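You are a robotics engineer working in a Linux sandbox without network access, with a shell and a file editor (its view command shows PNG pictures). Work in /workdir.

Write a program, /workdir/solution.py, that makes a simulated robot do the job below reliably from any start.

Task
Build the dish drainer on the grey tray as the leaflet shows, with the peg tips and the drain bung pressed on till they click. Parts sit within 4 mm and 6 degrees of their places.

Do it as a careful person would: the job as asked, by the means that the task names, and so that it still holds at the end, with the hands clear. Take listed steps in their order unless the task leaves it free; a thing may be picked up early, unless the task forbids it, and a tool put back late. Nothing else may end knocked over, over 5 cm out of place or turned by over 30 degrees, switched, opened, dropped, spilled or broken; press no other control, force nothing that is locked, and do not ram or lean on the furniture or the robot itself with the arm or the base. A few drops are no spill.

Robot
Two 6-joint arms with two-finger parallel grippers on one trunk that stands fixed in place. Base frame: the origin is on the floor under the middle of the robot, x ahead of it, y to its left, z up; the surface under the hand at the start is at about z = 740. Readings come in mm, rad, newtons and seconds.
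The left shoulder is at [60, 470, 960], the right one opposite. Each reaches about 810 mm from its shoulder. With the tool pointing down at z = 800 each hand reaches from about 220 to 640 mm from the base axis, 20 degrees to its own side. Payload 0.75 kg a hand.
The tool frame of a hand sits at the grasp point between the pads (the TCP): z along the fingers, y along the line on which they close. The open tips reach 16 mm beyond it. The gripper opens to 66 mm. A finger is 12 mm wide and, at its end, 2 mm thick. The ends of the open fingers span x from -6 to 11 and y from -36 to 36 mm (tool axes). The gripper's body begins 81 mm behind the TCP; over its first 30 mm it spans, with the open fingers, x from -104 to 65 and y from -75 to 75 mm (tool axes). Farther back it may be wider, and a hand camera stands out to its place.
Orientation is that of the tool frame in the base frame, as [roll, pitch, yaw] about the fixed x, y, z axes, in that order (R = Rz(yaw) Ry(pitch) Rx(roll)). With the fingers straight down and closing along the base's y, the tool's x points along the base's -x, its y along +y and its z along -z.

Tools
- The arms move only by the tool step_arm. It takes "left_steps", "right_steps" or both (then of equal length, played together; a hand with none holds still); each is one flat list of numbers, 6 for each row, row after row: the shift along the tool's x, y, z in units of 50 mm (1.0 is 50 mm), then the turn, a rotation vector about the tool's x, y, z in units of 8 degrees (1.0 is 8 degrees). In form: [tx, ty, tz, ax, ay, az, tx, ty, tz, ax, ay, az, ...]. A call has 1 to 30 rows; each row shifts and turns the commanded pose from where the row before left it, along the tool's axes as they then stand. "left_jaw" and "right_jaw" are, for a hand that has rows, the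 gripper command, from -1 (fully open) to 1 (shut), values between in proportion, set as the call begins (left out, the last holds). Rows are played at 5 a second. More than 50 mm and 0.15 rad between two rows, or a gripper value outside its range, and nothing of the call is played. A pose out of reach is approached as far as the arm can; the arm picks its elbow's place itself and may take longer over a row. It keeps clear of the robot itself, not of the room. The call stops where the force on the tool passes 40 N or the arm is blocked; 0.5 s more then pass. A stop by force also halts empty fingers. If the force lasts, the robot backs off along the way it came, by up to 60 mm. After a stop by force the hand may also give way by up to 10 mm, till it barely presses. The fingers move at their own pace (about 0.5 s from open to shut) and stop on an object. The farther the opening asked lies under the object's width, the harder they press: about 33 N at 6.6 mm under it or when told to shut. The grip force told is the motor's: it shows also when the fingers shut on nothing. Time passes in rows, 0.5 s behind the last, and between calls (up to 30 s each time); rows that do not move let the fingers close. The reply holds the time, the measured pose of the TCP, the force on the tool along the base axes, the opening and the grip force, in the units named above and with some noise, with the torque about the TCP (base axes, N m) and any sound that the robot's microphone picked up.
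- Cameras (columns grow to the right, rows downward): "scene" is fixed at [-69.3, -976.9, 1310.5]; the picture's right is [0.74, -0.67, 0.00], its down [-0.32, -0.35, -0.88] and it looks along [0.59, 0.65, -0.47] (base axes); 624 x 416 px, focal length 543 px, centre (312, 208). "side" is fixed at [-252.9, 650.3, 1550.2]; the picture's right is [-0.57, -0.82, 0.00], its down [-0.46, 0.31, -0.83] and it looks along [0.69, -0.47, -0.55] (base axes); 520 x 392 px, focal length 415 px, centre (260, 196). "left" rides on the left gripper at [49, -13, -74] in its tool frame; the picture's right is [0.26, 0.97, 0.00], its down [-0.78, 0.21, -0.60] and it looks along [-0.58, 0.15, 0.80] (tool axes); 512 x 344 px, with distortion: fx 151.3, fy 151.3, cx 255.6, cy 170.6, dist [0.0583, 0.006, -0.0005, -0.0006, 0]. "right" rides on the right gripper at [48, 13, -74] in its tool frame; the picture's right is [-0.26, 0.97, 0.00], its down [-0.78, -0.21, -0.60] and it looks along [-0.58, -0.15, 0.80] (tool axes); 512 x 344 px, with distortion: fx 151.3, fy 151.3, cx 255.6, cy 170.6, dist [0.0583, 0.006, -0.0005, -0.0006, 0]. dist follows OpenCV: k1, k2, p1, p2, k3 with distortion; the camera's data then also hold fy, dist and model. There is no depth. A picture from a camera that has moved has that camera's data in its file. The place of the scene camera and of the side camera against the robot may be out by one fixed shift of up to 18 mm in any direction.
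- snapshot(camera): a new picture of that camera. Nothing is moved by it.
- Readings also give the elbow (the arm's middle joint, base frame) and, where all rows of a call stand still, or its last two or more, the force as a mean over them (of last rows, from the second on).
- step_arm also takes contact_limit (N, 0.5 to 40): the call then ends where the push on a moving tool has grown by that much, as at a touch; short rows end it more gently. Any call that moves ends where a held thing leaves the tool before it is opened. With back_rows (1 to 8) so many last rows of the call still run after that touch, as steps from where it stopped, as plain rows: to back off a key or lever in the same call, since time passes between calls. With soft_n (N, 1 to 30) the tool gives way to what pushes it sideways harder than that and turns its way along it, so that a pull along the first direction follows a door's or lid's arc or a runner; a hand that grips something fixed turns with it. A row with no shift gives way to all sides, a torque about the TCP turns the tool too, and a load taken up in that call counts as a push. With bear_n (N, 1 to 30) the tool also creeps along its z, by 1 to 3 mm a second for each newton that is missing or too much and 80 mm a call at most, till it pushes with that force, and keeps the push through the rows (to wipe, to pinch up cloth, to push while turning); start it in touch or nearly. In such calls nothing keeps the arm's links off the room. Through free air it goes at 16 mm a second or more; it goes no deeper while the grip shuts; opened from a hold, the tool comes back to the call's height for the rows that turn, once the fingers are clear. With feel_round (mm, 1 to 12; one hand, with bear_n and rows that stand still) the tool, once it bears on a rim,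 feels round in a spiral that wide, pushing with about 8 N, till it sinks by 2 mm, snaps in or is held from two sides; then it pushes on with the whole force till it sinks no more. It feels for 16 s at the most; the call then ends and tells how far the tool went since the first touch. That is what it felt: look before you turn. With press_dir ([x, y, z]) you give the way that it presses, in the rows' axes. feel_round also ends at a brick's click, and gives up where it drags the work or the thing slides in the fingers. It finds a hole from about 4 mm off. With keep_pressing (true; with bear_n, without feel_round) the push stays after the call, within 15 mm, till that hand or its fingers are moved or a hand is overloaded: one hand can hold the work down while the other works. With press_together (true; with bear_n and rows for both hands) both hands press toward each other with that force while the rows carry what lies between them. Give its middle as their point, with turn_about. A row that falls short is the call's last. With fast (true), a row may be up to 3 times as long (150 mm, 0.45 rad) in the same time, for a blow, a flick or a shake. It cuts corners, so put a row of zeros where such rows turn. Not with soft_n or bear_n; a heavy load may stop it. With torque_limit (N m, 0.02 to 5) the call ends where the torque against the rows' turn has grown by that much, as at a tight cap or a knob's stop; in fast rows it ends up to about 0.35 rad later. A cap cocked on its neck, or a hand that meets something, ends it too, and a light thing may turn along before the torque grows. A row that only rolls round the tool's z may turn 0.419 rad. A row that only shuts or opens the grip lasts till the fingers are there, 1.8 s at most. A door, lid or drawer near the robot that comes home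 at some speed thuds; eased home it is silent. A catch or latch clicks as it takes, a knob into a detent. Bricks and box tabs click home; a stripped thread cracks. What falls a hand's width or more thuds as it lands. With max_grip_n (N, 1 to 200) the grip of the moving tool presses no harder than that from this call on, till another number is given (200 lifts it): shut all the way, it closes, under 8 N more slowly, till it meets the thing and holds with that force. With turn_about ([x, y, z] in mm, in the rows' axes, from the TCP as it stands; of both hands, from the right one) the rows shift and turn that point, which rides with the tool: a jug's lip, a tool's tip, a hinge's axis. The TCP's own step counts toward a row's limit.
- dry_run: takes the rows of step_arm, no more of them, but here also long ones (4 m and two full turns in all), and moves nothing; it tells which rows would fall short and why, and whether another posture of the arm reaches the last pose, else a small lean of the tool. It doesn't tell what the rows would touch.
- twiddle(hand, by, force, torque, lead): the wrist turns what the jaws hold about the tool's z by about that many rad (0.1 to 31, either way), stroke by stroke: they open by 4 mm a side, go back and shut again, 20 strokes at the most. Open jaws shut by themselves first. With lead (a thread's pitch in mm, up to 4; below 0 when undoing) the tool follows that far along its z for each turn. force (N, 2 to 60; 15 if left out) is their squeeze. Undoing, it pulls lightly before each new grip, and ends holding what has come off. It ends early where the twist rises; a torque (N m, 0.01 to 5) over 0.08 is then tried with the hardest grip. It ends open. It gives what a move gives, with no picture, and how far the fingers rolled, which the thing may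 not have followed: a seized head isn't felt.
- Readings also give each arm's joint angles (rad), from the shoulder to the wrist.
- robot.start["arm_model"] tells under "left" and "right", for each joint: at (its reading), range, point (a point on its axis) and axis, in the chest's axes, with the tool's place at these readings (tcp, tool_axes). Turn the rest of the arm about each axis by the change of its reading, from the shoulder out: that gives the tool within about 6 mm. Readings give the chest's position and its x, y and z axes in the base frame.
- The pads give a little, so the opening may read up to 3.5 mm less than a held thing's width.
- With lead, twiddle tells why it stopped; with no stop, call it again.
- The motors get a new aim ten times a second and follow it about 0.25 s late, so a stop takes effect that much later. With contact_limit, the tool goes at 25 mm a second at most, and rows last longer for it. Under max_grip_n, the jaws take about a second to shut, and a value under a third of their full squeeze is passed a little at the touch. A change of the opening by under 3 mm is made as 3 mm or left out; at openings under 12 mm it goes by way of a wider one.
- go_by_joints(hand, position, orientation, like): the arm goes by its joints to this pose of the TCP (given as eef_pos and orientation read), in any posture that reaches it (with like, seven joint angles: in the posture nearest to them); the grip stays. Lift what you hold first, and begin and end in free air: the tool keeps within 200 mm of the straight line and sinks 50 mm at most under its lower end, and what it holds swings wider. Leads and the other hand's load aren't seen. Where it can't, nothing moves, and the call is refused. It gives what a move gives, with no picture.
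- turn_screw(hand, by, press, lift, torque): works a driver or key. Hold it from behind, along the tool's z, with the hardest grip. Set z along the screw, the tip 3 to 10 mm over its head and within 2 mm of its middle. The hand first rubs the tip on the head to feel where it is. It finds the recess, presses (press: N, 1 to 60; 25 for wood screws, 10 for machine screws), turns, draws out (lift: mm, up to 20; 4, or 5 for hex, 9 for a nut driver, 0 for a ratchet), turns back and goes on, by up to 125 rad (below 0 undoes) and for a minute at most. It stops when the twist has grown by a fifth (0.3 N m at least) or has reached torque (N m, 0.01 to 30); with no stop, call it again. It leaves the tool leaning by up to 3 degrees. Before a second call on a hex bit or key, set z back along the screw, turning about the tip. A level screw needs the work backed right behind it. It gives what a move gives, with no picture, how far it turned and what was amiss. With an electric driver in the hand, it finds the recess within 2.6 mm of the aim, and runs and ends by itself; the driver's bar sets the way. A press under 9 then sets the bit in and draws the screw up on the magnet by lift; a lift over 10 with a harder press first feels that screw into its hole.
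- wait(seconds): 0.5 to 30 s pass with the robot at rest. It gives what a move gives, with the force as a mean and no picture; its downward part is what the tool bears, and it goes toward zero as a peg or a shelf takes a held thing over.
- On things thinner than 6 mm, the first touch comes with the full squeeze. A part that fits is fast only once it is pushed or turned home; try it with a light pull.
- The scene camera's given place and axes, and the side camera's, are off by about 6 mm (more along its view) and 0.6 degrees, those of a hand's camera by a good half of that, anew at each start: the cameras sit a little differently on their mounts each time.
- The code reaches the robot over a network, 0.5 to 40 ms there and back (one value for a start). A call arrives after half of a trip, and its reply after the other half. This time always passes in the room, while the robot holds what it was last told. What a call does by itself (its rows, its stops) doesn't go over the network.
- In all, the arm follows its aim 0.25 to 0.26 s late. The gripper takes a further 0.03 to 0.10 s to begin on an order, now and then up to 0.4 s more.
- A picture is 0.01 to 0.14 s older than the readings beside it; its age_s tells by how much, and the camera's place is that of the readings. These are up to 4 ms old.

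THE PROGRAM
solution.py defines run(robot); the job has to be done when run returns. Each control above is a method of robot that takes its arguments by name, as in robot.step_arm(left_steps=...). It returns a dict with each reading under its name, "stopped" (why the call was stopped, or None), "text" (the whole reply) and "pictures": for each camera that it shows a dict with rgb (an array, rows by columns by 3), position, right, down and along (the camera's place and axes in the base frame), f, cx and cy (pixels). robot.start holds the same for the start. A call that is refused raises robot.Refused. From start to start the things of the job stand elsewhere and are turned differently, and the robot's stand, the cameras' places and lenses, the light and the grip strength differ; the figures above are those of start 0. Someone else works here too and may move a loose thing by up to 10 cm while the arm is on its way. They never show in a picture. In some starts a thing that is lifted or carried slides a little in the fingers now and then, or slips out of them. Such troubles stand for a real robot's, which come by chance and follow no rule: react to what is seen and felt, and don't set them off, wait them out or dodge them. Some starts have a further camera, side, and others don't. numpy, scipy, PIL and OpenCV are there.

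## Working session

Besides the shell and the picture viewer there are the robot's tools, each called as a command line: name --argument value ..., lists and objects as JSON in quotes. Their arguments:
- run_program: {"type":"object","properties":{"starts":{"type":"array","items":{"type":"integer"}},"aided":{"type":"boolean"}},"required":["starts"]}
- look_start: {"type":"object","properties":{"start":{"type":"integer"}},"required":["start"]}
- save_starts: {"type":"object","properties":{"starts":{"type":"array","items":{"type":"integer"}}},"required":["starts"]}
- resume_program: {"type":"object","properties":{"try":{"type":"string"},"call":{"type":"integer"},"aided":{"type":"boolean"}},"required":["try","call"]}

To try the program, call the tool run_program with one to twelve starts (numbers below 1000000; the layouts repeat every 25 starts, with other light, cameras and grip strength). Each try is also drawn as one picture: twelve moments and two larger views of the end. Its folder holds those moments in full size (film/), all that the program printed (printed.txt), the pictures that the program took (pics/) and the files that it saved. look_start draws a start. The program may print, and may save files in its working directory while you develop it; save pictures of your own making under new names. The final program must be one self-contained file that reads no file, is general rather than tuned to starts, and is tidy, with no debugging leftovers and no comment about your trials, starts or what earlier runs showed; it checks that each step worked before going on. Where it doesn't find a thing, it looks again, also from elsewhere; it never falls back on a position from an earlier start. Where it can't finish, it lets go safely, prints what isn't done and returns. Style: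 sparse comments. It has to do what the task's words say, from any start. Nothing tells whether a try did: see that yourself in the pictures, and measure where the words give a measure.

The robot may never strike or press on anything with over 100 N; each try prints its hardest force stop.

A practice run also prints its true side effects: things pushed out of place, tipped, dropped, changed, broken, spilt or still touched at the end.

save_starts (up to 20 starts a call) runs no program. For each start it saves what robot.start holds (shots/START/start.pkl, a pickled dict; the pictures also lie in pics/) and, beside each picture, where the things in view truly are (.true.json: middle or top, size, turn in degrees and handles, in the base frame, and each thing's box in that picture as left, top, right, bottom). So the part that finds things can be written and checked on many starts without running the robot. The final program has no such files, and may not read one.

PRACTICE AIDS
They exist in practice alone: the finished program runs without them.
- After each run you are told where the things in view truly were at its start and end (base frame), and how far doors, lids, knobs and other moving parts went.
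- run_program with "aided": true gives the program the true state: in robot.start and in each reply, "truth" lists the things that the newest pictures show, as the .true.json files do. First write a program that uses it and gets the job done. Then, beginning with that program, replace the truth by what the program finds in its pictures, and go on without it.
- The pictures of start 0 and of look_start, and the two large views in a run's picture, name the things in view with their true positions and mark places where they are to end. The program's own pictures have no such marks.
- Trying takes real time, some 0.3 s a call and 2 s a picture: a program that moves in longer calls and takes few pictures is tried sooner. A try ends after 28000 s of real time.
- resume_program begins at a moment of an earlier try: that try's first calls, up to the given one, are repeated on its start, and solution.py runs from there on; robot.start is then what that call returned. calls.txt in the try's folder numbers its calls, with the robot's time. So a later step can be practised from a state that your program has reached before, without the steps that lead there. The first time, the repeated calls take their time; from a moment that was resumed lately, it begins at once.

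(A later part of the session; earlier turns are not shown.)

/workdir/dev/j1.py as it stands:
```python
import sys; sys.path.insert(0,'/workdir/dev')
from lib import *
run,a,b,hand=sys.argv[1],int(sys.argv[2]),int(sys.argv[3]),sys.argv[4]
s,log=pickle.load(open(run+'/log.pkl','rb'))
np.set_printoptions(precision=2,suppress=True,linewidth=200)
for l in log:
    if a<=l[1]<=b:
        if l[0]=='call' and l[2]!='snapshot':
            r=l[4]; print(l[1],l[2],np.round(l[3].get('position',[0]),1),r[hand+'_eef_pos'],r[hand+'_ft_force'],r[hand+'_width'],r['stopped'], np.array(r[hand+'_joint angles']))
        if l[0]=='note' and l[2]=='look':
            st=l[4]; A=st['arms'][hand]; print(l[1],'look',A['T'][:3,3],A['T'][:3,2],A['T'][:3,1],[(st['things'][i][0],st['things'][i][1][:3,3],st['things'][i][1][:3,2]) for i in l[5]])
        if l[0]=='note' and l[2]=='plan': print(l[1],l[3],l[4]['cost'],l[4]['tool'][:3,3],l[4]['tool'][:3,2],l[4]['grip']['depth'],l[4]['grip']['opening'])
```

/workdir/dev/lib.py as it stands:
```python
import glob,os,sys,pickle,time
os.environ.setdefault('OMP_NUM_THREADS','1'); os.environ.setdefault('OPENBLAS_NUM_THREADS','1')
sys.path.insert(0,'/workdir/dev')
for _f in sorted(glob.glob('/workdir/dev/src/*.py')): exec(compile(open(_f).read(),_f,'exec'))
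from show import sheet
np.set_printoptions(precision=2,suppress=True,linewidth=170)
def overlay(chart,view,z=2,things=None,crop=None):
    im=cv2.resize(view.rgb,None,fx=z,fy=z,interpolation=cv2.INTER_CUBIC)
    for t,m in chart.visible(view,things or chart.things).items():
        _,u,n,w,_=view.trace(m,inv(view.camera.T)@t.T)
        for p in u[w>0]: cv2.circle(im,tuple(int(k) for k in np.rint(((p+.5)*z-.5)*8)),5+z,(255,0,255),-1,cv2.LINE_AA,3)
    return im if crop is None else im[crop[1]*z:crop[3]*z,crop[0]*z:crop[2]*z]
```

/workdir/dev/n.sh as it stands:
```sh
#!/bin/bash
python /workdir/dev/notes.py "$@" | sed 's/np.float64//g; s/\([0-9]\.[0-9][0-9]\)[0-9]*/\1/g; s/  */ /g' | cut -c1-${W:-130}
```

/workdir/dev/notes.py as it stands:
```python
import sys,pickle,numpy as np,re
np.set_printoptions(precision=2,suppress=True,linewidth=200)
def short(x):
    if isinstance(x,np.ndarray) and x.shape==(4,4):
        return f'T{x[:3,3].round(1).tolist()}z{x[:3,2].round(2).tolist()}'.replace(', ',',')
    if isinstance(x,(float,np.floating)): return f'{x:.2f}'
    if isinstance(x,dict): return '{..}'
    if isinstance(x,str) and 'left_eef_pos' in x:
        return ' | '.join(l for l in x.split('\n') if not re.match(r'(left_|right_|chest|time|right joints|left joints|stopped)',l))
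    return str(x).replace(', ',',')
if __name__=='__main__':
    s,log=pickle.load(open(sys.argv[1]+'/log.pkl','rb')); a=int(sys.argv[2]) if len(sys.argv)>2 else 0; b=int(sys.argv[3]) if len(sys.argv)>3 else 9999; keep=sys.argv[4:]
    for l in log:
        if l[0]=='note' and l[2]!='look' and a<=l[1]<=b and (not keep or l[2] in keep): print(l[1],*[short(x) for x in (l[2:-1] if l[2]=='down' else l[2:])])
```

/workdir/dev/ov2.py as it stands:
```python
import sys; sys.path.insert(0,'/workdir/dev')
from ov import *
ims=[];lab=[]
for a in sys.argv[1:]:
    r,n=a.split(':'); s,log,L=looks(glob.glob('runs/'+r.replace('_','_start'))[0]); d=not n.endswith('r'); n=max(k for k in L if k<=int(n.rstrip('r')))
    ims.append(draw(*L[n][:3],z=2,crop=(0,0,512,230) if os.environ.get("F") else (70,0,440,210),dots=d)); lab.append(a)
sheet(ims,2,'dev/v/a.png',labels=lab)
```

run_program --starts '[212,213,214,215,216,217,218,219,220,221,222,223]'

```text
start 212: the program ran to its end; ended at 1094 s after 790 calls; force stops 0; side effects: none; picture: runs/019_start212/film.png
truly, at the start (base frame, mm): drainer tray middle [417.0, -268.0, 761.0], turned -90.0 degrees; hoop rail middle [417.0, -473.0, 761.0], turned 0.0 degrees; hoop rail middle [417.0, -529.0, 761.0], turned 0.0 degrees; peg rail middle [417.0, -587.0, 762.0], turned 0.0 degrees; plate hoop middle [503.0, 127.0, 800.0], turned -90.0 degrees; plate hoop middle [503.0, 93.0, 800.0], turned -90.0 degrees; plate hoop middle [503.0, 59.0, 800.0], turned -90.0 degrees; plate hoop middle [503.0, 25.0, 800.0], turned -90.0 degrees; plate hoop middle [503.0, -9.0, 800.0], turned -90.0 degrees; plate hoop middle [503.0, -43.0, 800.0], turned -90.0 degrees; glass peg middle [377.0, 107.0, 813.0], turned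 -90.0 degrees; glass peg middle [377.0, 42.0, 813.0], turned -90.0 degrees; glass peg middle [377.0, -23.0, 813.0], turned -90.0 degrees; cutlery cup middle [517.0, -663.0, 786.0], turned -90.0 degrees; lift out strainer middle [269.0, -357.0, 795.0], turned 1.0 degrees; peg tip middle [265.0, -69.0, 759.0], turned -54.0 degrees
truly, at the end (base frame, mm): drainer tray middle [416.0, -264.0, 761.0], turned -89.0 degrees; hoop rail middle [339.0, -228.0, 766.0], turned 91.0 degrees; hoop rail middle [435.0, -227.0, 766.0], turned 91.0 degrees; peg rail middle [496.0, -264.0, 767.0], turned 90.0 degrees; plate hoop middle [388.0, -315.0, 801.0], turned -89.0 degrees; plate hoop middle [387.0, -279.0, 801.0], turned -89.0 degrees; plate hoop middle [387.0, -243.0, 801.0], turned -89.0 degrees; plate hoop middle [387.0, -213.0, 801.0], turned -89.0 degrees; plate hoop middle [386.0, -177.0, 801.0], turned -89.0 degrees; plate hoop middle [386.0, -142.0, 801.0], turned -89.0 degrees; glass peg middle [496.0, -348.0, 814.0], turned -75.0 degrees; glass peg middle [496.0, -263.0, 814.0], turned -103.0 degrees; glass peg middle [495.0, -178.0, 814.0], turned -104.0 degrees; cutlery cup middle [358.0, -382.0, 791.0], turned -59.0 degrees; lift out strainer middle [358.0, -382.0, 804.0], turned -13.0 degrees; peg tip middle [495.0, -178.0, 870.0], turned -15.0 degrees
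The drainer is built.
done 18 setbacks 0 calls 790 cpu 253 wall 1965

start 213: the program ran to its end; ended at 2087 s after 1374 calls; force stops 0; side effects: none; picture: runs/019_start213/film.png
truly, at the start (base frame, mm): drainer tray middle [440.0, -194.0, 761.0], turned 1.0 degrees; hoop rail middle [470.0, -365.0, 761.0], turned 0.0 degrees; hoop rail middle [281.0, -523.0, 751.0], turned -90.0 degrees; peg rail middle [470.0, -479.0, 762.0], turned 0.0 degrees; plate hoop middle [556.0, 235.0, 800.0], turned -90.0 degrees; plate hoop middle [556.0, 201.0, 800.0], turned -90.0 degrees; plate hoop middle [556.0, 167.0, 800.0], turned -90.0 degrees; plate hoop middle [556.0, 133.0, 800.0], turned -90.0 degrees; plate hoop middle [556.0, 99.0, 800.0], turned -90.0 degrees; plate hoop middle [556.0, 65.0, 800.0], turned -90.0 degrees; glass peg middle [430.0, 215.0, 813.0], turned -90.0 degrees; glass peg middle [430.0, 150.0, 813.0], turned -90.0 degrees; glass peg middle [430.0, 85.0, 813.0], turned -90.0 degrees; cutlery cup middle [613.0, -545.0, 786.0], turned -97.0 degrees; lift out strainer middle [470.0, -555.0, 795.0], turned -90.0 degrees; peg tip middle [316.0, 147.0, 759.0], turned 10.0 degrees
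truly, at the end (base frame, mm): drainer tray middle [441.0, -191.0, 761.0], turned 0.0 degrees; hoop rail middle [404.0, -268.0, 766.0], turned 0.0 degrees; hoop rail middle [405.0, -172.0, 766.0], turned 0.0 degrees; peg rail middle [441.0, -111.0, 767.0], turned 0.0 degrees; plate hoop middle [319.0, -220.0, 801.0], turned 180.0 degrees; plate hoop middle [353.0, -220.0, 801.0], turned 0.0 degrees; plate hoop middle [388.0, -220.0, 801.0], turned 180.0 degrees; plate hoop middle [419.0, -220.0, 801.0], turned 180.0 degrees; plate hoop middle [456.0, -219.0, 801.0], turned -180.0 degrees; plate hoop middle [490.0, -220.0, 801.0], turned -180.0 degrees; glass peg middle [356.0, -112.0, 814.0], turned -66.0 degrees; glass peg middle [441.0, -111.0, 814.0], turned -179.0 degrees; glass peg middle [526.0, -110.0, 814.0], turned -134.0 degrees; cutlery cup middle [558.0, -248.0, 791.0], turned -53.0 degrees; lift out strainer middle [558.0, -247.0, 804.0], turned -71.0 degrees; peg tip middle [356.0, -112.0, 870.0], turned 118.0 degrees
The drainer is built.
done 18 setbacks 4 calls 1374 cpu 538 wall 3367

start 214: the program ran to its end; ended at 1198 s after 864 calls; force stops 0; side effects: none; picture: runs/019_start214/film.png
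truly, at the start (base frame, mm): drainer tray middle [454.0, -264.0, 761.0], turned -89.0 degrees; hoop rail middle [457.0, -469.0, 761.0], turned 1.0 degrees; hoop rail middle [457.0, -525.0, 761.0], turned 1.0 degrees; peg rail middle [458.0, -582.0, 762.0], turned 1.0 degrees; plate hoop middle [535.0, 132.0, 800.0], turned -89.0 degrees; plate hoop middle [536.0, 98.0, 800.0], turned -89.0 degrees; plate hoop middle [536.0, 64.0, 800.0], turned -89.0 degrees; plate hoop middle [537.0, 30.0, 800.0], turned -89.0 degrees; plate hoop middle [537.0, -4.0, 800.0], turned -89.0 degrees; plate hoop middle [538.0, -38.0, 800.0], turned -89.0 degrees; glass peg middle [410.0, 111.0, 813.0], turned -89.0 degrees; glass peg middle [411.0, 46.0, 813.0], turned -89.0 degrees; glass peg middle [411.0, -19.0, 813.0], turned -89.0 degrees; cutlery cup middle [559.0, -657.0, 786.0], turned -89.0 degrees; lift out strainer middle [459.0, -658.0, 795.0], turned -89.0 degrees; peg tip middle [359.0, -36.0, 759.0], turned 170.0 degrees
truly, at the end (base frame, mm): drainer tray middle [448.0, -262.0, 761.0], turned -89.0 degrees; hoop rail middle [371.0, -227.0, 766.0], turned 91.0 degrees; hoop rail middle [467.0, -226.0, 766.0], turned 91.0 degrees; peg rail middle [528.0, -261.0, 767.0], turned 91.0 degrees; plate hoop middle [420.0, -312.0, 801.0], turned 91.0 degrees; plate hoop middle [420.0, -277.0, 801.0], turned 91.0 degrees; plate hoop middle [420.0, -244.0, 801.0], turned -89.0 degrees; plate hoop middle [419.0, -210.0, 801.0], turned -89.0 degrees; plate hoop middle [418.0, -176.0, 801.0], turned -89.0 degrees; plate hoop middle [418.0, -142.0, 801.0], turned -89.0 degrees; glass peg middle [529.0, -345.0, 814.0], turned -86.0 degrees; glass peg middle [528.0, -261.0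, 814.0], turned -73.0 degrees; glass peg middle [527.0, -176.0, 814.0], turned -105.0 degrees; cutlery cup middle [390.0, -379.0, 791.0], turned -59.0 degrees; lift out strainer middle [390.0, -378.0, 804.0], turned -43.0 degrees; peg tip middle [527.0, -176.0, 870.0], turned 38.0 degrees
The drainer is built.
done 18 setbacks 0 calls 864 cpu 279 wall 2188

start 215: the program ran to its end; ended at 970 s after 719 calls; force stops 0; side effects: none; picture: runs/019_start215/film.png
truly, at the start (base frame, mm): drainer tray middle [454.0, -310.0, 761.0], turned -90.0 degrees; hoop rail middle [454.0, -515.0, 761.0], turned 0.0 degrees; hoop rail middle [454.0, -571.0, 761.0], turned 0.0 degrees; peg rail middle [454.0, -629.0, 762.0], turned 0.0 degrees; plate hoop middle [539.0, 85.0, 800.0], turned -90.0 degrees; plate hoop middle [539.0, 51.0, 800.0], turned -90.0 degrees; plate hoop middle [539.0, 17.0, 800.0], turned -90.0 degrees; plate hoop middle [539.0, -17.0, 800.0], turned -90.0 degrees; plate hoop middle [539.0, -51.0, 800.0], turned -90.0 degrees; plate hoop middle [539.0, -85.0, 800.0], turned -90.0 degrees; glass peg middle [413.0, 65.0, 813.0], turned -90.0 degrees; glass peg middle [413.0, 0.0, 813.0], turned -90.0 degrees; glass peg middle [413.0, -65.0, 813.0], turned -90.0 degrees; cutlery cup middle [588.0, -702.0, 786.0], turned -3.0 degrees; lift out strainer middle [454.0, -705.0, 795.0], turned -90.0 degrees; peg tip middle [350.0, -36.0, 759.0], turned 137.0 degrees
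truly, at the end (base frame, mm): drainer tray middle [452.0, -308.0, 761.0], turned -90.0 degrees; hoop rail middle [376.0, -272.0, 766.0], turned 90.0 degrees; hoop rail middle [472.0, -272.0, 766.0], turned 90.0 degrees; peg rail middle [532.0, -308.0, 767.0], turned 90.0 degrees; plate hoop middle [423.0, -357.0, 801.0], turned -90.0 degrees; plate hoop middle [424.0, -323.0, 801.0], turned -90.0 degrees; plate hoop middle [424.0, -289.0, 801.0], turned -90.0 degrees; plate hoop middle [424.0, -257.0, 801.0], turned -90.0 degrees; plate hoop middle [424.0, -223.0, 801.0], turned -90.0 degrees; plate hoop middle [424.0, -187.0, 801.0], turned -90.0 degrees; glass peg middle [532.0, -394.0, 814.0], turned -90.0 degrees; glass peg middle [531.0, -308.0, 814.0], turned -120.0 degrees; glass peg middle [532.0, -223.0, 814.0], turned -104.0 degrees; cutlery cup middle [394.0, -425.0, 791.0], turned 29.0 degrees; lift out strainer middle [394.0, -425.0, 804.0], turned -59.0 degrees; peg tip middle [532.0, -394.0, 870.0], turned 92.0 degrees
The drainer is built.
done 18 setbacks 1 calls 719 cpu 207 wall 1672

start 216: the program ran to its end; ended at 1007 s after 732 calls; force stops 0; side effects: none; picture: runs/019_start216/film.png
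truly, at the start (base frame, mm): drainer tray middle [437.0, -270.0, 761.0], turned -87.0 degrees; hoop rail middle [410.0, -468.0, 761.0], turned -1.0 degrees; hoop rail middle [410.0, -524.0, 761.0], turned -1.0 degrees; peg rail middle [409.0, -582.0, 762.0], turned -1.0 degrees; plate hoop middle [504.0, 131.0, 800.0], turned -91.0 degrees; plate hoop middle [504.0, 97.0, 800.0], turned -91.0 degrees; plate hoop middle [503.0, 63.0, 800.0], turned -91.0 degrees; plate hoop middle [503.0, 29.0, 800.0], turned -91.0 degrees; plate hoop middle [502.0, -5.0, 800.0], turned -91.0 degrees; plate hoop middle [502.0, -39.0, 800.0], turned -91.0 degrees; glass peg middle [378.0, 112.0, 813.0], turned -91.0 degrees; glass peg middle [377.0, 47.0, 813.0], turned -91.0 degrees; glass peg middle [376.0, -18.0, 813.0], turned -91.0 degrees; cutlery cup middle [588.0, -664.0, 783.0], turned 77.0 degrees; lift out strainer middle [483.0, -654.0, 795.0], turned -80.0 degrees; peg tip middle [277.0, -174.0, 759.0], turned 4.0 degrees
truly, at the end (base frame, mm): drainer tray middle [432.0, -268.0, 761.0], turned -86.0 degrees; hoop rail middle [354.0, -238.0, 766.0], turned 94.0 degrees; hoop rail middle [449.0, -230.0, 766.0], turned 94.0 degrees; peg rail middle [511.0, -263.0, 767.0], turned 94.0 degrees; plate hoop middle [406.0, -321.0, 801.0], turned 94.0 degrees; plate hoop middle [404.0, -284.0, 801.0], turned -85.0 degrees; plate hoop middle [402.0, -250.0, 801.0], turned -86.0 degrees; plate hoop middle [400.0, -217.0, 801.0], turned -85.0 degrees; plate hoop middle [398.0, -184.0, 801.0], turned -86.0 degrees; plate hoop middle [396.0, -149.0, 801.0], turned -86.0 degrees; glass peg middle [517.0, -348.0, 814.0], turned -82.0 degrees; glass peg middle [511.0, -263.0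, 814.0], turned -87.0 degrees; glass peg middle [506.0, -178.0, 814.0], turned -117.0 degrees; cutlery cup middle [381.0, -389.0, 791.0], turned -174.0 degrees; lift out strainer middle [380.0, -388.0, 804.0], turned -30.0 degrees; peg tip middle [511.0, -263.0, 870.0], turned -20.0 degrees
The drainer is built.
done 18 setbacks 0 calls 732 cpu 246 wall 1829

start 217: the program ran to its end; ended at 1164 s after 796 calls; force stops 0; side effects: none; picture: runs/019_start217/film.png
truly, at the start (base frame, mm): drainer tray middle [474.0, -258.0, 761.0], turned -91.0 degrees; hoop rail middle [471.0, -463.0, 761.0], turned -1.0 degrees; hoop rail middle [470.0, -519.0, 761.0], turned -1.0 degrees; peg rail middle [453.0, -581.0, 762.0], turned -176.0 degrees; plate hoop middle [566.0, 135.0, 800.0], turned -91.0 degrees; plate hoop middle [566.0, 101.0, 800.0], turned -91.0 degrees; plate hoop middle [565.0, 67.0, 800.0], turned -91.0 degrees; plate hoop middle [565.0, 33.0, 800.0], turned -91.0 degrees; plate hoop middle [564.0, -1.0, 800.0], turned -91.0 degrees; plate hoop middle [564.0, -35.0, 800.0], turned -91.0 degrees; glass peg middle [440.0, 117.0, 813.0], turned -91.0 degrees; glass peg middle [439.0, 52.0, 813.0], turned -91.0 degrees; glass peg middle [438.0, -13.0, 813.0], turned -91.0 degrees; cutlery cup middle [655.0, -646.0, 781.0], turned 106.0 degrees; lift out strainer middle [398.0, -662.0, 795.0], turned -49.0 degrees; peg tip middle [274.0, -62.0, 749.0], turned 130.0 degrees
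truly, at the end (base frame, mm): drainer tray middle [473.0, -258.0, 761.0], turned -91.0 degrees; hoop rail middle [397.0, -221.0, 766.0], turned 89.0 degrees; hoop rail middle [493.0, -222.0, 766.0], turned 89.0 degrees; peg rail middle [552.0, -260.0, 767.0], turned -91.0 degrees; plate hoop middle [443.0, -307.0, 801.0], turned -90.0 degrees; plate hoop middle [444.0, -273.0, 801.0], turned 89.0 degrees; plate hoop middle [444.0, -237.0, 801.0], turned 89.0 degrees; plate hoop middle [445.0, -205.0, 801.0], turned -91.0 degrees; plate hoop middle [446.0, -170.0, 801.0], turned -91.0 degrees; plate hoop middle [446.0, -136.0, 801.0], turned -91.0 degrees; glass peg middle [552.0, -345.0, 814.0], turned -76.0 degrees; glass peg middle [553.0, -259.0, 814.0], turned -76.0 degrees; glass peg middle [554.0, -174.0, 814.0], turned -106.0 degrees; cutlery cup middle [413.0, -377.0, 791.0], turned -120.0 degrees; lift out strainer middle [412.0, -377.0, 804.0], turned -4.0 degrees; peg tip middle [553.0, -259.0, 870.0], turned -106.0 degrees
The drainer is built.
done 18 setbacks 0 calls 796 cpu 288 wall 2141

start 218: the program ran to its end; ended at 1252 s after 805 calls; force stops 0; side effects: none; picture: runs/019_start218/film.png
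truly, at the start (base frame, mm): drainer tray middle [437.0, -250.0, 761.0], turned 89.0 degrees; hoop rail middle [470.0, -465.0, 761.0], turned 0.0 degrees; hoop rail middle [470.0, -521.0, 761.0], turned 0.0 degrees; peg rail middle [470.0, -579.0, 762.0], turned 0.0 degrees; plate hoop middle [556.0, 135.0, 800.0], turned -90.0 degrees; plate hoop middle [556.0, 101.0, 800.0], turned -90.0 degrees; plate hoop middle [556.0, 67.0, 800.0], turned -90.0 degrees; plate hoop middle [556.0, 33.0, 800.0], turned -90.0 degrees; plate hoop middle [556.0, -1.0, 800.0], turned -90.0 degrees; plate hoop middle [556.0, -35.0, 800.0], turned -90.0 degrees; glass peg middle [430.0, 115.0, 813.0], turned -90.0 degrees; glass peg middle [430.0, 50.0, 813.0], turned -90.0 degrees; glass peg middle [430.0, -15.0, 813.0], turned -90.0 degrees; cutlery cup middle [601.0, -659.0, 786.0], turned 77.0 degrees; lift out strainer middle [381.0, -640.0, 795.0], turned -154.0 degrees; peg tip middle [293.0, 89.0, 749.0], turned 90.0 degrees
truly, at the end (base frame, mm): drainer tray middle [439.0, -248.0, 761.0], turned 89.0 degrees; hoop rail middle [417.0, -283.0, 766.0], turned 89.0 degrees; hoop rail middle [513.0, -284.0, 766.0], turned 89.0 degrees; peg rail middle [359.0, -245.0, 767.0], turned 89.0 degrees; plate hoop middle [464.0, -368.0, 801.0], turned 89.0 degrees; plate hoop middle [465.0, -334.0, 801.0], turned 89.0 degrees; plate hoop middle [465.0, -300.0, 801.0], turned 89.0 degrees; plate hoop middle [466.0, -266.0, 801.0], turned -91.0 degrees; plate hoop middle [466.0, -232.0, 801.0], turned -91.0 degrees; plate hoop middle [467.0, -198.0, 801.0], turned -91.0 degrees; glass peg middle [356.0, -330.0, 814.0], turned -16.0 degrees; glass peg middle [359.0, -245.0,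 814.0], turned -167.0 degrees; glass peg middle [361.0, -160.0, 814.0], turned -136.0 degrees; cutlery cup middle [499.0, -130.0, 791.0], turned 137.0 degrees; lift out strainer middle [499.0, -129.0, 804.0], turned -140.0 degrees; peg tip middle [359.0, -245.0, 870.0], turned 105.0 degrees
The drainer is built.
done 18 setbacks 0 calls 805 cpu 330 wall 2277

start 219: the program ran to its end; ended at 1892 s after 725 calls; force stops 0; side effects: none; picture: runs/019_start219/film.png
truly, at the start (base frame, mm): drainer tray middle [465.0, -61.0, 761.0], turned 3.0 degrees; hoop rail middle [470.0, -315.0, 761.0], turned 0.0 degrees; hoop rail middle [397.0, -249.0, 761.0], turned 180.0 degrees; peg rail middle [470.0, -429.0, 762.0], turned 0.0 degrees; plate hoop middle [556.0, 285.0, 800.0], turned -90.0 degrees; plate hoop middle [556.0, 251.0, 800.0], turned -90.0 degrees; plate hoop middle [556.0, 217.0, 800.0], turned -90.0 degrees; plate hoop middle [556.0, 183.0, 800.0], turned -90.0 degrees; plate hoop middle [556.0, 149.0, 800.0], turned -90.0 degrees; plate hoop middle [556.0, 115.0, 800.0], turned -90.0 degrees; glass peg middle [430.0, 265.0, 813.0], turned -90.0 degrees; glass peg middle [430.0, 200.0, 813.0], turned -90.0 degrees; glass peg middle [430.0, 135.0, 813.0], turned -90.0 degrees; cutlery cup middle [319.0, -498.0, 786.0], turned 56.0 degrees; lift out strainer middle [502.0, -491.0, 795.0], turned -166.0 degrees; peg tip middle [325.0, 262.0, 759.0], turned 52.0 degrees
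truly, at the end (base frame, mm): drainer tray middle [461.0, -63.0, 761.0], turned 3.0 degrees; hoop rail middle [423.0, -45.0, 766.0], turned -177.0 degrees; hoop rail middle [429.0, -141.0, 766.0], turned -177.0 degrees; peg rail middle [456.0, 16.0, 767.0], turned -177.0 degrees; plate hoop middle [373.0, -95.0, 801.0], turned -177.0 degrees; plate hoop middle [409.0, -93.0, 801.0], turned -177.0 degrees; plate hoop middle [644.0, 243.0, 760.0], turned -23.0 degrees; plate hoop middle [440.0, -91.0, 801.0], turned -177.0 degrees; plate hoop middle [476.0, -89.0, 801.0], turned 3.0 degrees; plate hoop middle [510.0, -88.0, 801.0], turned 3.0 degrees; glass peg middle [428.0, 264.0, 813.0], turned -90.0 degrees; glass peg middle [429.0, 199.0, 813.0], turned -90.0 degrees; glass peg middle [429.0, 134.0, 813.0], turned -90.0 degrees; cutlery cup middle [319.0, -498.0, 786.0], turned 56.0 degrees; lift out strainer middle [502.0, -491.0, 795.0], turned -166.0 degrees; peg tip middle [325.0, 262.0, 759.0], turned 52.0 degrees
stopped early
done 8 setbacks 14 calls 725 cpu 1048 wall 3255

start 220: the program ran to its end; ended at 1382 s after 1056 calls; force stops 0; side effects: none; picture: runs/019_start220/film.png
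truly, at the start (base frame, mm): drainer tray middle [477.0, -207.0, 761.0], turned -173.0 degrees; hoop rail middle [428.0, -389.0, 761.0], turned 169.0 degrees; hoop rail middle [502.0, -506.0, 761.0], turned 176.0 degrees; peg rail middle [470.0, -579.0, 762.0], turned 0.0 degrees; plate hoop middle [556.0, 135.0, 800.0], turned -90.0 degrees; plate hoop middle [556.0, 101.0, 800.0], turned -90.0 degrees; plate hoop middle [556.0, 67.0, 800.0], turned -90.0 degrees; plate hoop middle [556.0, 33.0, 800.0], turned -90.0 degrees; plate hoop middle [556.0, -1.0, 800.0], turned -90.0 degrees; plate hoop middle [556.0, -35.0, 800.0], turned -90.0 degrees; glass peg middle [430.0, 115.0, 813.0], turned -90.0 degrees; glass peg middle [430.0, 50.0, 813.0], turned -90.0 degrees; glass peg middle [430.0, -15.0, 813.0], turned -90.0 degrees; cutlery cup middle [601.0, -674.0, 786.0], turned 59.0 degrees; lift out strainer middle [433.0, -663.0, 795.0], turned -93.0 degrees; peg tip middle [309.0, 78.0, 759.0], turned -107.0 degrees
truly, at the end (base frame, mm): drainer tray middle [469.0, -209.0, 761.0], turned -174.0 degrees; hoop rail middle [506.0, -224.0, 766.0], turned -174.0 degrees; hoop rail middle [495.0, -129.0, 766.0], turned -174.0 degrees; peg rail middle [477.0, -288.0, 767.0], turned 7.0 degrees; plate hoop middle [416.0, -186.0, 801.0], turned -173.0 degrees; plate hoop middle [450.0, -183.0, 801.0], turned 7.0 degrees; plate hoop middle [484.0, -179.0, 801.0], turned 6.0 degrees; plate hoop middle [518.0, -175.0, 801.0], turned -174.0 degrees; plate hoop middle [552.0, -171.0, 801.0], turned -173.0 degrees; plate hoop middle [585.0, -167.0, 801.0], turned -174.0 degrees; glass peg middle [393.0, -298.0, 814.0], turned -8.0 degrees; glass peg middle [477.0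, -288.0, 814.0], turned -64.0 degrees; glass peg middle [562.0, -278.0, 814.0], turned -114.0 degrees; cutlery cup middle [344.0, -164.0, 791.0], turned 82.0 degrees; lift out strainer middle [344.0, -163.0, 804.0], turned -11.0 degrees; peg tip middle [393.0, -298.0, 870.0], turned -143.0 degrees
The drainer is built.
done 18 setbacks 0 calls 1056 cpu 301 wall 2406

start 221: the program ran to its end; ended at 1549 s after 1096 calls; force stops 0; side effects: none; picture: runs/019_start221/film.png
truly, at the start (base frame, mm): drainer tray middle [473.0, -158.0, 761.0], turned -91.0 degrees; hoop rail middle [471.0, -363.0, 761.0], turned -1.0 degrees; hoop rail middle [293.0, -325.0, 751.0], turned -90.0 degrees; peg rail middle [469.0, -477.0, 762.0], turned -1.0 degrees; plate hoop middle [564.0, 235.0, 800.0], turned -91.0 degrees; plate hoop middle [564.0, 202.0, 800.0], turned -91.0 degrees; plate hoop middle [564.0, 168.0, 800.0], turned -91.0 degrees; plate hoop middle [563.0, 134.0, 800.0], turned -91.0 degrees; plate hoop middle [563.0, 100.0, 800.0], turned -91.0 degrees; plate hoop middle [562.0, 66.0, 800.0], turned -91.0 degrees; glass peg middle [438.0, 217.0, 813.0], turned -91.0 degrees; glass peg middle [437.0, 152.0, 813.0], turned -91.0 degrees; glass peg middle [437.0, 87.0, 813.0], turned -91.0 degrees; cutlery cup middle [653.0, -562.0, 782.0], turned -51.0 degrees; lift out strainer middle [312.0, -564.0, 795.0], turned -17.0 degrees; peg tip middle [328.0, 169.0, 759.0], turned 51.0 degrees
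truly, at the end (base frame, mm): drainer tray middle [470.0, -155.0, 761.0], turned -91.0 degrees; hoop rail middle [490.0, -118.0, 766.0], turned -90.0 degrees; hoop rail middle [394.0, -118.0, 766.0], turned -90.0 degrees; peg rail middle [550.0, -155.0, 767.0], turned -91.0 degrees; plate hoop middle [442.0, -203.0, 801.0], turned -90.0 degrees; plate hoop middle [442.0, -169.0, 801.0], turned 89.0 degrees; plate hoop middle [443.0, -135.0, 801.0], turned 89.0 degrees; plate hoop middle [443.0, -101.0, 801.0], turned -90.0 degrees; plate hoop middle [442.0, -65.0, 801.0], turned -91.0 degrees; plate hoop middle [443.0, -33.0, 801.0], turned -91.0 degrees; glass peg middle [549.0, -240.0, 814.0], turned 117.0 degrees; glass peg middle [550.0, -154.0, 814.0], turned 75.0 degrees; glass peg middle [551.0, -70.0, 814.0], turned -104.0 degrees; cutlery cup middle [411.0, -272.0, 791.0], turned 103.0 degrees; lift out strainer middle [411.0, -271.0, 804.0], turned 28.0 degrees; peg tip middle [550.0, -155.0, 870.0], turned 103.0 degrees
The drainer is built.
done 18 setbacks 1 calls 1096 cpu 348 wall 2762

start 222: the program ran to its end; ended at 1295 s after 867 calls; force stops 0; side effects: none; picture: runs/019_start222/film.png
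truly, at the start (base frame, mm): drainer tray middle [468.0, -230.0, 761.0], turned -176.0 degrees; hoop rail middle [470.0, -465.0, 761.0], turned 0.0 degrees; hoop rail middle [470.0, -521.0, 761.0], turned 0.0 degrees; peg rail middle [470.0, -579.0, 762.0], turned 0.0 degrees; plate hoop middle [556.0, 135.0, 800.0], turned -90.0 degrees; plate hoop middle [556.0, 101.0, 800.0], turned -90.0 degrees; plate hoop middle [556.0, 67.0, 800.0], turned -90.0 degrees; plate hoop middle [556.0, 33.0, 800.0], turned -90.0 degrees; plate hoop middle [556.0, -1.0, 800.0], turned -90.0 degrees; plate hoop middle [556.0, -35.0, 800.0], turned -90.0 degrees; glass peg middle [430.0, 115.0, 813.0], turned -90.0 degrees; glass peg middle [430.0, 50.0, 813.0], turned -90.0 degrees; glass peg middle [430.0, -15.0, 813.0], turned -90.0 degrees; cutlery cup middle [586.0, -645.0, 786.0], turned -176.0 degrees; lift out strainer middle [441.0, -671.0, 795.0], turned -17.0 degrees; peg tip middle [310.0, 0.0, 759.0], turned 102.0 degrees
truly, at the end (base frame, mm): drainer tray middle [458.0, -233.0, 761.0], turned -176.0 degrees; hoop rail middle [495.0, -251.0, 766.0], turned 4.0 degrees; hoop rail middle [488.0, -155.0, 766.0], turned 4.0 degrees; peg rail middle [463.0, -313.0, 767.0], turned 4.0 degrees; plate hoop middle [406.0, -209.0, 801.0], turned 4.0 degrees; plate hoop middle [440.0, -207.0, 801.0], turned 5.0 degrees; plate hoop middle [473.0, -205.0, 801.0], turned 4.0 degrees; plate hoop middle [507.0, -202.0, 801.0], turned -176.0 degrees; plate hoop middle [543.0, -199.0, 801.0], turned -176.0 degrees; plate hoop middle [577.0, -197.0, 801.0], turned -176.0 degrees; glass peg middle [379.0, -320.0, 814.0], turned -11.0 degrees; glass peg middle [463.0, -313.0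, 814.0], turned -67.0 degrees; glass peg middle [548.0, -307.0, 814.0], turned -117.0 degrees; cutlery cup middle [335.0, -184.0, 791.0], turned -69.0 degrees; lift out strainer middle [335.0, -185.0, 804.0], turned 62.0 degrees; peg tip middle [463.0, -313.0, 870.0], turned 38.0 degrees
The drainer is built.
done 18 setbacks 1 calls 867 cpu 300 wall 2317

start 223: the program ran to its end; ended at 2028 s after 863 calls; force stops 0; side effects: drainer hoop0 is still touched; picture: runs/019_start223/film.png
truly, at the start (base frame, mm): drainer tray middle [513.0, -181.0, 761.0], turned 90.0 degrees; hoop rail middle [520.0, -365.0, 761.0], turned 0.0 degrees; hoop rail middle [520.0, -421.0, 761.0], turned 0.0 degrees; peg rail middle [520.0, -479.0, 762.0], turned 0.0 degrees; plate hoop middle [606.0, 235.0, 800.0], turned -90.0 degrees; plate hoop middle [606.0, 201.0, 800.0], turned -90.0 degrees; plate hoop middle [606.0, 167.0, 800.0], turned -90.0 degrees; plate hoop middle [606.0, 133.0, 800.0], turned -90.0 degrees; plate hoop middle [606.0, 99.0, 800.0], turned -90.0 degrees; plate hoop middle [606.0, 65.0, 800.0], turned -90.0 degrees; glass peg middle [480.0, 215.0, 813.0], turned -90.0 degrees; glass peg middle [480.0, 150.0, 813.0], turned -90.0 degrees; glass peg middle [480.0, 85.0, 813.0], turned -90.0 degrees; cutlery cup middle [620.0, -555.0, 786.0], turned -90.0 degrees; lift out strainer middle [419.0, -558.0, 795.0], turned 76.0 degrees; peg tip middle [412.0, 31.0, 759.0], turned -91.0 degrees
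truly, at the end (base frame, mm): drainer tray middle [511.0, -180.0, 761.0], turned 90.0 degrees; hoop rail middle [490.0, -215.0, 766.0], turned 90.0 degrees; hoop rail middle [586.0, -215.0, 766.0], turned -90.0 degrees; peg rail middle [431.0, -178.0, 767.0], turned 89.0 degrees; plate hoop middle [335.0, 84.0, 917.0], turned 33.0 degrees; plate hoop middle [538.0, -232.0, 801.0], turned 89.0 degrees; plate hoop middle [538.0, -198.0, 801.0], turned 89.0 degrees; plate hoop middle [683.0, 37.0, 763.0], turned 133.0 degrees; plate hoop middle [538.0, -162.0, 801.0], turned 90.0 degrees; plate hoop middle [538.0, -130.0, 801.0], turned 90.0 degrees; glass peg middle [480.0, 215.0, 813.0], turned -90.0 degrees; glass peg middle [480.0, 150.0, 813.0], turned -90.0 degrees; glass peg middle [480.0, 85.0, 813.0], turned -90.0 degrees; cutlery cup middle [620.0, -555.0, 786.0], turned -90.0 degrees; lift out strainer middle [419.0, -558.0, 795.0], turned 76.0 degrees; peg tip middle [412.0, 31.0, 759.0], turned -91.0 degrees
stopped early
done 7 setbacks 14 calls 863 cpu 831 wall 3154
```

```bash
cd /workdir; for r in 219 223; do echo == $r; W=130 bash dev/n.sh runs/019_start$r 150 900 plan released setback find error rechecked | head -90; done
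```

```text
== 219
161 released hoop rail [-0.08 0.02 -0.01] 1.02 130.21 False
161 plan peg rail {..}
246 released peg rail [-0.19 -0.16 -0.03] 0.95 107.01 False
246 plan hoop {..}
279 plan hoop {..}
304 released hoop [-0. 0.13 0. ] 0.84 97.18 False
304 plan hoop {..}
338 plan hoop {..}
388 released hoop [-0.05 0.06 -0. ] 0.85 105.42 False
388 plan hoop {..}
427 rechecked hoop [-0.21 0.39 -0.17] False
427 released hoop [-0.21 0.39 -0.17] 0.70 56.67 False
427 plan hoop {..}
441 setback the hoop slipped out
449 find hoop 9 1.09 T[533.5,36.5,748.0]z[0.01,0.5,0.86] 3
449 plan hoop {..}
451 setback the hoop is not where it was
459 find hoop 9 1.05 T[659.3,196.8,743.0]z[-0.67,0.0,0.74] 3
459 plan hoop {..}
461 setback the hoop is not where it was
469 find hoop 9 0.97 T[511.3,33.7,749.8]z[-0.11,0.71,0.69] 3
469 plan hoop {..}
471 setback the hoop is not where it was
479 find hoop 9 0.62 T[306.3,-14.9,742.7]z[0.31,0.2,0.93] 3
484 find hoop 9 0.52 T[304.8,-72.6,752.7]z[-0.13,0.08,0.99] 2
484 find hoop 9 0.35 T[304.4,-72.4,752.8]z[-0.14,0.07,0.99] 5
488 find hoop 9 0.50 T[316.8,-90.6,741.0]z[-0.35,0.09,0.93] 2
488 find hoop 9 0.46 T[633.4,208.8,742.4]z[-0.18,0.19,0.97] 7
493 find hoop 9 0.81 T[662.7,222.7,750.5]z[-0.51,0.07,0.86] 2
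493 plan hoop {..}
497 setback the hoop is not where it was
507 find hoop 10 0.90 T[565.1,241.1,755.7]z[-0.02,0.12,0.99] 3
507 plan hoop {..}
509 setback the hoop is not where it was
517 find hoop 9 1.13 T[478.7,67.8,781.2]z[-0.05,0.75,0.66] 3
517 plan hoop {..}
533 setback the hoop is not where it was
541 find hoop 9 1.03 T[643.4,-36.1,738.3]z[-0.63,-0.07,0.78] 3
541 plan hoop {..}
562 released hoop [ 0.04 -0.01 0.01] 0.87 102.23 False
569 find hoop 9 0.60 T[555.8,-67.1,781.2]z[-0.04,1.0,0.0] 3
573 find hoop 9 0.69 T[627.1,-52.8,749.4]z[-0.64,0.09,0.76] 2
573 plan hoop {..}
592 setback the hoop is not where it was
603 find hoop 9 0.79 T[372.2,-95.1,760.5]z[-0.02,0.02,1.0] 3
607 find hoop 9 0.66 T[384.5,-188.9,741.0]z[-0.01,0.41,0.91] 2
607 plan hoop {..}
610 setback the hoop is not where it was
619 find hoop 9 0.65 T[510.7,-88.6,759.2]z[0.4,0.04,0.92] 3
623 find hoop 9 0.91 T[652.0,-51.5,739.9]z[-0.75,-0.04,0.67] 2
623 plan hoop {..}
646 released hoop [ 0. -0. 0.02] 0.60 109.04 False
646 plan hoop {..}
649 setback the hoop is not where it was
657 find hoop 9 0.51 T[631.3,-95.0,742.4]z[-0.44,0.05,0.9] 3
661 find hoop 9 0.90 T[634.8,-69.0,737.6]z[-0.5,0.03,0.86] 2
661 plan hoop {..}
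665 setback the hoop is not where it was
673 find hoop 9 0.67 T[447.7,-61.4,782.8]z[0.11,0.37,0.92] 3
677 find hoop 9 0.43 T[461.6,49.7,749.1]z[0.04,-0.36,0.93] 2
677 find hoop 9 0.71 T[527.8,-172.2,748.8]z[-0.06,0.36,0.93] 5
681 find hoop 9 0.77 T[636.9,-98.0,739.6]z[-0.58,0.05,0.82] 2
681 plan hoop {..}
683 setback the hoop is not where it was
691 find hoop 9 0.89 T[640.9,-67.7,739.2]z[-0.39,-0.03,0.92] 3
691 plan hoop {..}
707 setback the grip missed the hoop
715 find hoop 9 0.81 T[626.0,-63.7,738.3]z[-0.25,-0.19,0.95] 3
719 find hoop 9 0.49 T[624.4,-58.0,753.7]z[-0.48,0.07,0.87] 2
719 find hoop 9 0.62 T[448.8,-68.8,785.0]z[0.06,0.4,0.91] 5
723 find hoop 9 0.70 T[512.5,-85.2,759.9]z[0.39,-0.01,0.92] 2
723 plan hoop {..}
725 setback the hoop is not where it was
== 223
179 released peg rail [-0.17 0.07 0.02] 1.04 110.04 False
179 plan hoop {..}
211 plan hoop {..}
230 released hoop [-0.12 0.02 -0.01] 0.90 97.33 False
230 plan hoop {..}
260 plan hoop {..}
280 released hoop [-0.08 0.09 -0.02] 0.90 101.91 False
280 plan hoop {..}
295 setback the hoop slipped out
303 find hoop 8 0.67 T[503.6,-56.5,752.4]z[0.01,0.84,0.54] 3
308 find hoop 8 0.34 T[562.0,-81.8,761.7]z[0.04,-0.03,1.0] 2
308 find hoop 8 0.44 T[565.3,-83.3,761.9]z[0.04,-0.03,1.0] 5
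312 find hoop 8 1.03 T[609.8,-113.7,752.4]z[-0.49,-0.01,0.87] 2
312 plan hoop {..}
323 setback the grip missed the hoop
333 find hoop 8 0.99 T[589.6,-202.2,778.8]z[-0.35,-0.02,0.93] 3
333 plan hoop {..}
337 setback the hoop is not where it was
345 find hoop 8 1.13 T[609.4,-140.7,753.6]z[-0.3,-0.03,0.95] 3
345 plan hoop {..}
350 setback the hoop is not where it was
358 find hoop 8 0.82 T[526.9,-271.6,756.7]z[-0.0,-0.02,1.0] 3
362 find hoop 8 1.06 T[604.9,-266.8,750.1]z[-0.47,-0.01,0.88] 2
362 plan hoop {..}
395 plan hoop {..}
416 released hoop [-0.13 0.03 -0.01] 0.88 98.89 False
416 plan hoop {..}
446 plan hoop {..}
468 released hoop [-0.11 0.03 -0.02] 0.95 93.69 False
474 find hoop 8 0.70 T[608.5,-226.2,751.9]z[-0.23,-0.03,0.97] 3
478 find hoop 8 0.69 T[601.8,-210.7,752.3]z[-0.2,-0.06,0.98] 2
478 plan hoop {..}
509 plan hoop {..}
511 setback the hoop is not where it was
519 find hoop 8 1.10 T[474.1,-346.7,747.1]z[-0.0,0.48,0.87] 3
519 plan hoop {..}
521 setback the hoop is not where it was
529 find hoop 8 0.75 T[475.4,-277.5,754.5]z[-0.22,-0.08,0.97] 3
533 find hoop 8 0.61 T[448.9,-251.6,759.1]z[-0.04,-1.0,0.0] 2
533 find hoop 8 0.40 T[479.1,-259.2,753.6]z[-0.29,-0.01,0.96] 5
537 find hoop 8 0.74 T[479.3,-257.9,753.6]z[-0.29,-0.02,0.96] 2
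537 plan hoop {..}
539 setback the hoop is not where it was
547 find hoop 8 0.63 T[469.7,-223.4,750.8]z[-0.2,-0.01,0.98] 3
551 find hoop 8 0.95 T[388.2,-188.8,750.5]z[0.08,0.0,1.0] 2
556 plan hoop {..}
558 setback the hoop is not where it was
566 find hoop 11 0.71 T[469.6,-480.6,754.1]z[0.29,0.96,0.0] 3
570 find hoop 11 0.98 T[467.5,-479.4,754.5]z[0.28,0.96,-0.0] 2
570 plan hoop {..}
574 setback the hoop is not where it was
582 find hoop 8 1.00 T[386.6,-168.1,748.9]z[-0.03,0.01,1.0] 3
582 plan hoop {..}
619 plan hoop {..}
626 setback the hoop is not where it was
635 find hoop 8 1.04 T[387.4,-166.2,746.9]z[-0.05,-0.01,1.0] 3
635 plan hoop {..}
653 plan hoop {..}
655 setback the hoop is not where it was
664 find hoop 8 0.80 T[482.4,-191.9,753.7]z[-0.52,-0.06,0.85] 3
668 find hoop 8 0.89 T[471.8,-217.4,754.4]z[-0.26,0.0,0.97] 2
668 plan hoop {..}
685 plan hoop {..}
703 plan hoop {..}
741 setback the hoop is not where it was
753 find hoop 8 0.96 T[476.4,-217.5,757.6]z[-0.22,-0.06,0.97] 3
753 plan hoop {..}
774 plan hoop {..}
793 plan hoop {..}
831 setback the hoop is not where it was
843 find hoop 8 1.08 T[477.0,-223.4,757.2]z[-0.22,0.01,0.98] 3
843 plan hoop {..}
863 setback the grip missed the hoop
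```

```bash
cd /workdir; python dev/j1.py runs/019_start219 427 442 left | cut -c1-230;  python dev/j1.py runs/019_start223 280 296 left | cut -c1-230; F=1 python dev/ov2.py 019_219:438 019_219:445 019_219:447 019_219:449 019_219:451 019_219:459 019_219:469 019_219:517
```

```text
427 look [ 297.69  470.77 1059.56] [-0.01  0.   -1.  ] [-0.01  1.    0.  ] [('tray', array([464.65, -68.17, 751.42]), array([0., 0., 1.]))]
427 hoop 9.076758316733915 [569.69 208.1  849.36] [ 0.4   0.31 -0.86] 7 19.0
428 step_arm [0] [286.5, 477.8, 1058.5] [2.7, 0.4, 0.3] 65.9 None [ 0.   -0.4   0.    1.98 -0.04  1.62 -0.05]
429 step_arm [0] [548.5, 205.3, 945.3] [-8.1, 7.3, -0.7] 19.1 None [ 0.69  0.69  0.    1.01 -0.56  1.4   0.63]
430 look [551.92 194.26 944.09] [ 0.39  0.31 -0.86] [0.01 0.94 0.35] []
431 step_arm [0] [549.6, 205.6, 890.0] [2.0, -0.6, 1.9] 19.1 None [ 0.69  0.74  0.    1.11 -0.58  1.28  0.71]
432 look [552.45 194.41 888.4 ] [ 0.39  0.32 -0.86] [0.01 0.94 0.35] [('hoop', array([563.91, 210.83, 755.15]), array([-0., -0.,  1.]))]
433 step_arm [0] [562.2, 216.3, 859.7] [-0.3, 0.2, 2.2] 19.1 None [ 0.66  0.79  0.    1.12 -0.6   1.21  0.72]
434 look [565.06 204.93 857.93] [ 0.4   0.32 -0.86] [0.02 0.94 0.35] [('hoop', array([563.87, 210.86, 755.09]), array([ 0., -0.,  1.]))]
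435 go_by_joints [564.8 213.8 885.9] [561.0, 217.2, 857.2] [2.4, -0.9, -3.1] 19.1 None [ 0.65  0.79  0.    1.13 -0.59  1.21  0.71]
436 go_by_joints [573.2 218.2 858.2] [567.5, 219.4, 850.5] [-7.8, 4.6, 0.9] 19.1 None [ 0.64  0.81  0.    1.12 -0.6   1.19  0.72]
437 go_by_joints [571.3 217.3 868.2] [567.0, 220.1, 850.3] [-3.6, 3.6, -0.9] 19.1 None [ 0.64  0.81  0.    1.12 -0.6   1.19  0.72]
438 step_arm [0] [566.8, 219.9, 850.1] [2.4, -1.9, 0.9] 4.7 None [ 0.64  0.81  0.    1.12 -0.6   1.19  0.72]
439 step_arm [0] [567.1, 219.2, 881.5] [-1.4, 1.1, -4.9] 4.7 None [ 0.64  0.77  0.    1.08 -0.58  1.26  0.67]
440 look [570.04 207.96 880.11] [ 0.39  0.31 -0.87] [0.02 0.94 0.35] [('hoop', array([562.9 , 209.91, 782.06]), array([0.01, 0.03, 1.  ]))]
441 step_arm [0] [563.2, 200.9, 936.5] [1.7, -1.1, 0.0] 0.0 stopped in row 5 (left hand): the held thing left the tool; the commanded pose is now the measured one [ 0.67  0.73  0.    0.97 -0.53  1.36  0.53]
442 go_by_joints [565.2 200.3 954.7] [563.4, 201.1, 936.6] [5.1, -4.0, 2.3] 0.0 None [ 0.67  0.73  0.    0.97 -0.54  1.36  0.53]
280 look [ 297.38  471.26 1058.19] [-0.01  0.   -1.  ] [-0.  1.  0.] [('tray', array([ 500.16, -182.89,  751.88]), array([-0., -0.,  1.]))]
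280 hoop 10.593197384896666 [551.44 129.98 842.75] [ 0.57 -0.   -0.82] 7 19.0
281 step_arm [0] [531.9, 144.1, 943.8] [-4.8, 6.0, -0.8] 18.9 None [ 0.74  0.5   0.    1.37 -0.56  0.87 -2.02]
282 step_arm [0] [531.0, 124.7, 937.0] [-5.8, 5.9, -0.5] 18.9 None [ 0.77  0.54  0.    1.34 -0.57  0.84 -2.09]
283 look [526.11 128.69 934.6 ] [ 0.58  0.   -0.81] [-0.01 -1.   -0.01] []
284 step_arm [0] [528.3, 124.8, 879.4] [1.9, -1.8, 2.6] 18.9 None [ 0.77  0.6   0.    1.42 -0.64  0.72 -1.99]
285 look [524.13 129.39 877.73] [ 0.57 -0.   -0.82] [-0.01 -1.   -0.01] [('hoop', array([596.84, 129.96, 755.83]), array([-0., -0.,  1.]))]
286 step_arm [0] [547.9, 124.1, 852.6] [-4.6, 4.8, 1.0] 18.9 None [ 0.74  0.69  0.    1.36 -0.65  0.69 -1.99]
287 look [543.99 129.   850.57] [ 0.58  0.   -0.82] [-0.01 -1.   -0.01] [('hoop', array([596.85, 129.96, 755.8 ]), array([-0., -0.,  1.]))]
288 go_by_joints [550.2 121.5 880.4] [547.2, 123.9, 852.3] [5.9, -5.7, -3.2] 18.9 None [ 0.74  0.69  0.    1.36 -0.64  0.69 -1.99]
289 go_by_joints [560.1 122.  853.2] [554.4, 125.0, 843.8] [-5.4, 4.2, 0.9] 18.9 None [ 0.73  0.72  0.    1.34 -0.65  0.67 -1.99]
290 go_by_joints [558.4 121.6 863.1] [553.4, 125.7, 842.7] [-3.5, 2.8, -1.1] 18.9 None [ 0.73  0.72  0.    1.34 -0.64  0.68 -2.  ]
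291 step_arm [0] [553.9, 125.8, 843.5] [-0.1, 0.6, -0.3] 4.8 None [ 0.73  0.72  0.    1.34 -0.65  0.68 -1.99]
292 step_arm [0] [553.5, 126.2, 875.7] [-1.3, 0.6, -4.9] 4.8 None [ 0.74  0.67  0.    1.32 -0.6   0.74 -2.05]
293 look [549.28 130.4  873.49] [ 0.57  0.   -0.82] [-0.01 -1.   -0.01] [('hoop', array([593.7 , 129.95, 786.68]), array([ 0.02, -0.  ,  1.  ]))]
294 step_arm [0] [554.7, 125.7, 878.7] [1.5, -0.7, -3.5] 4.8 None [ 0.74  0.67  0.    1.31 -0.6   0.74 -2.06]
295 step_arm [0] [537.6, 117.4, 991.0] [-2.0, 1.7, -1.1] 0.0 stopped in row 5 (left hand): the held thing left the tool; the commanded pose is now the measured one [ 0.78  0.53  0.    1.17 -0.53  1.01 -2.17]
296 go_by_joints [ 538.5  117.2 1009.3] [538.3, 117.0, 991.5] [2.9, -3.2, 1.0] 0.0 None [ 0.78  0.53  0.    1.17 -0.54  1.   -2.16]
```

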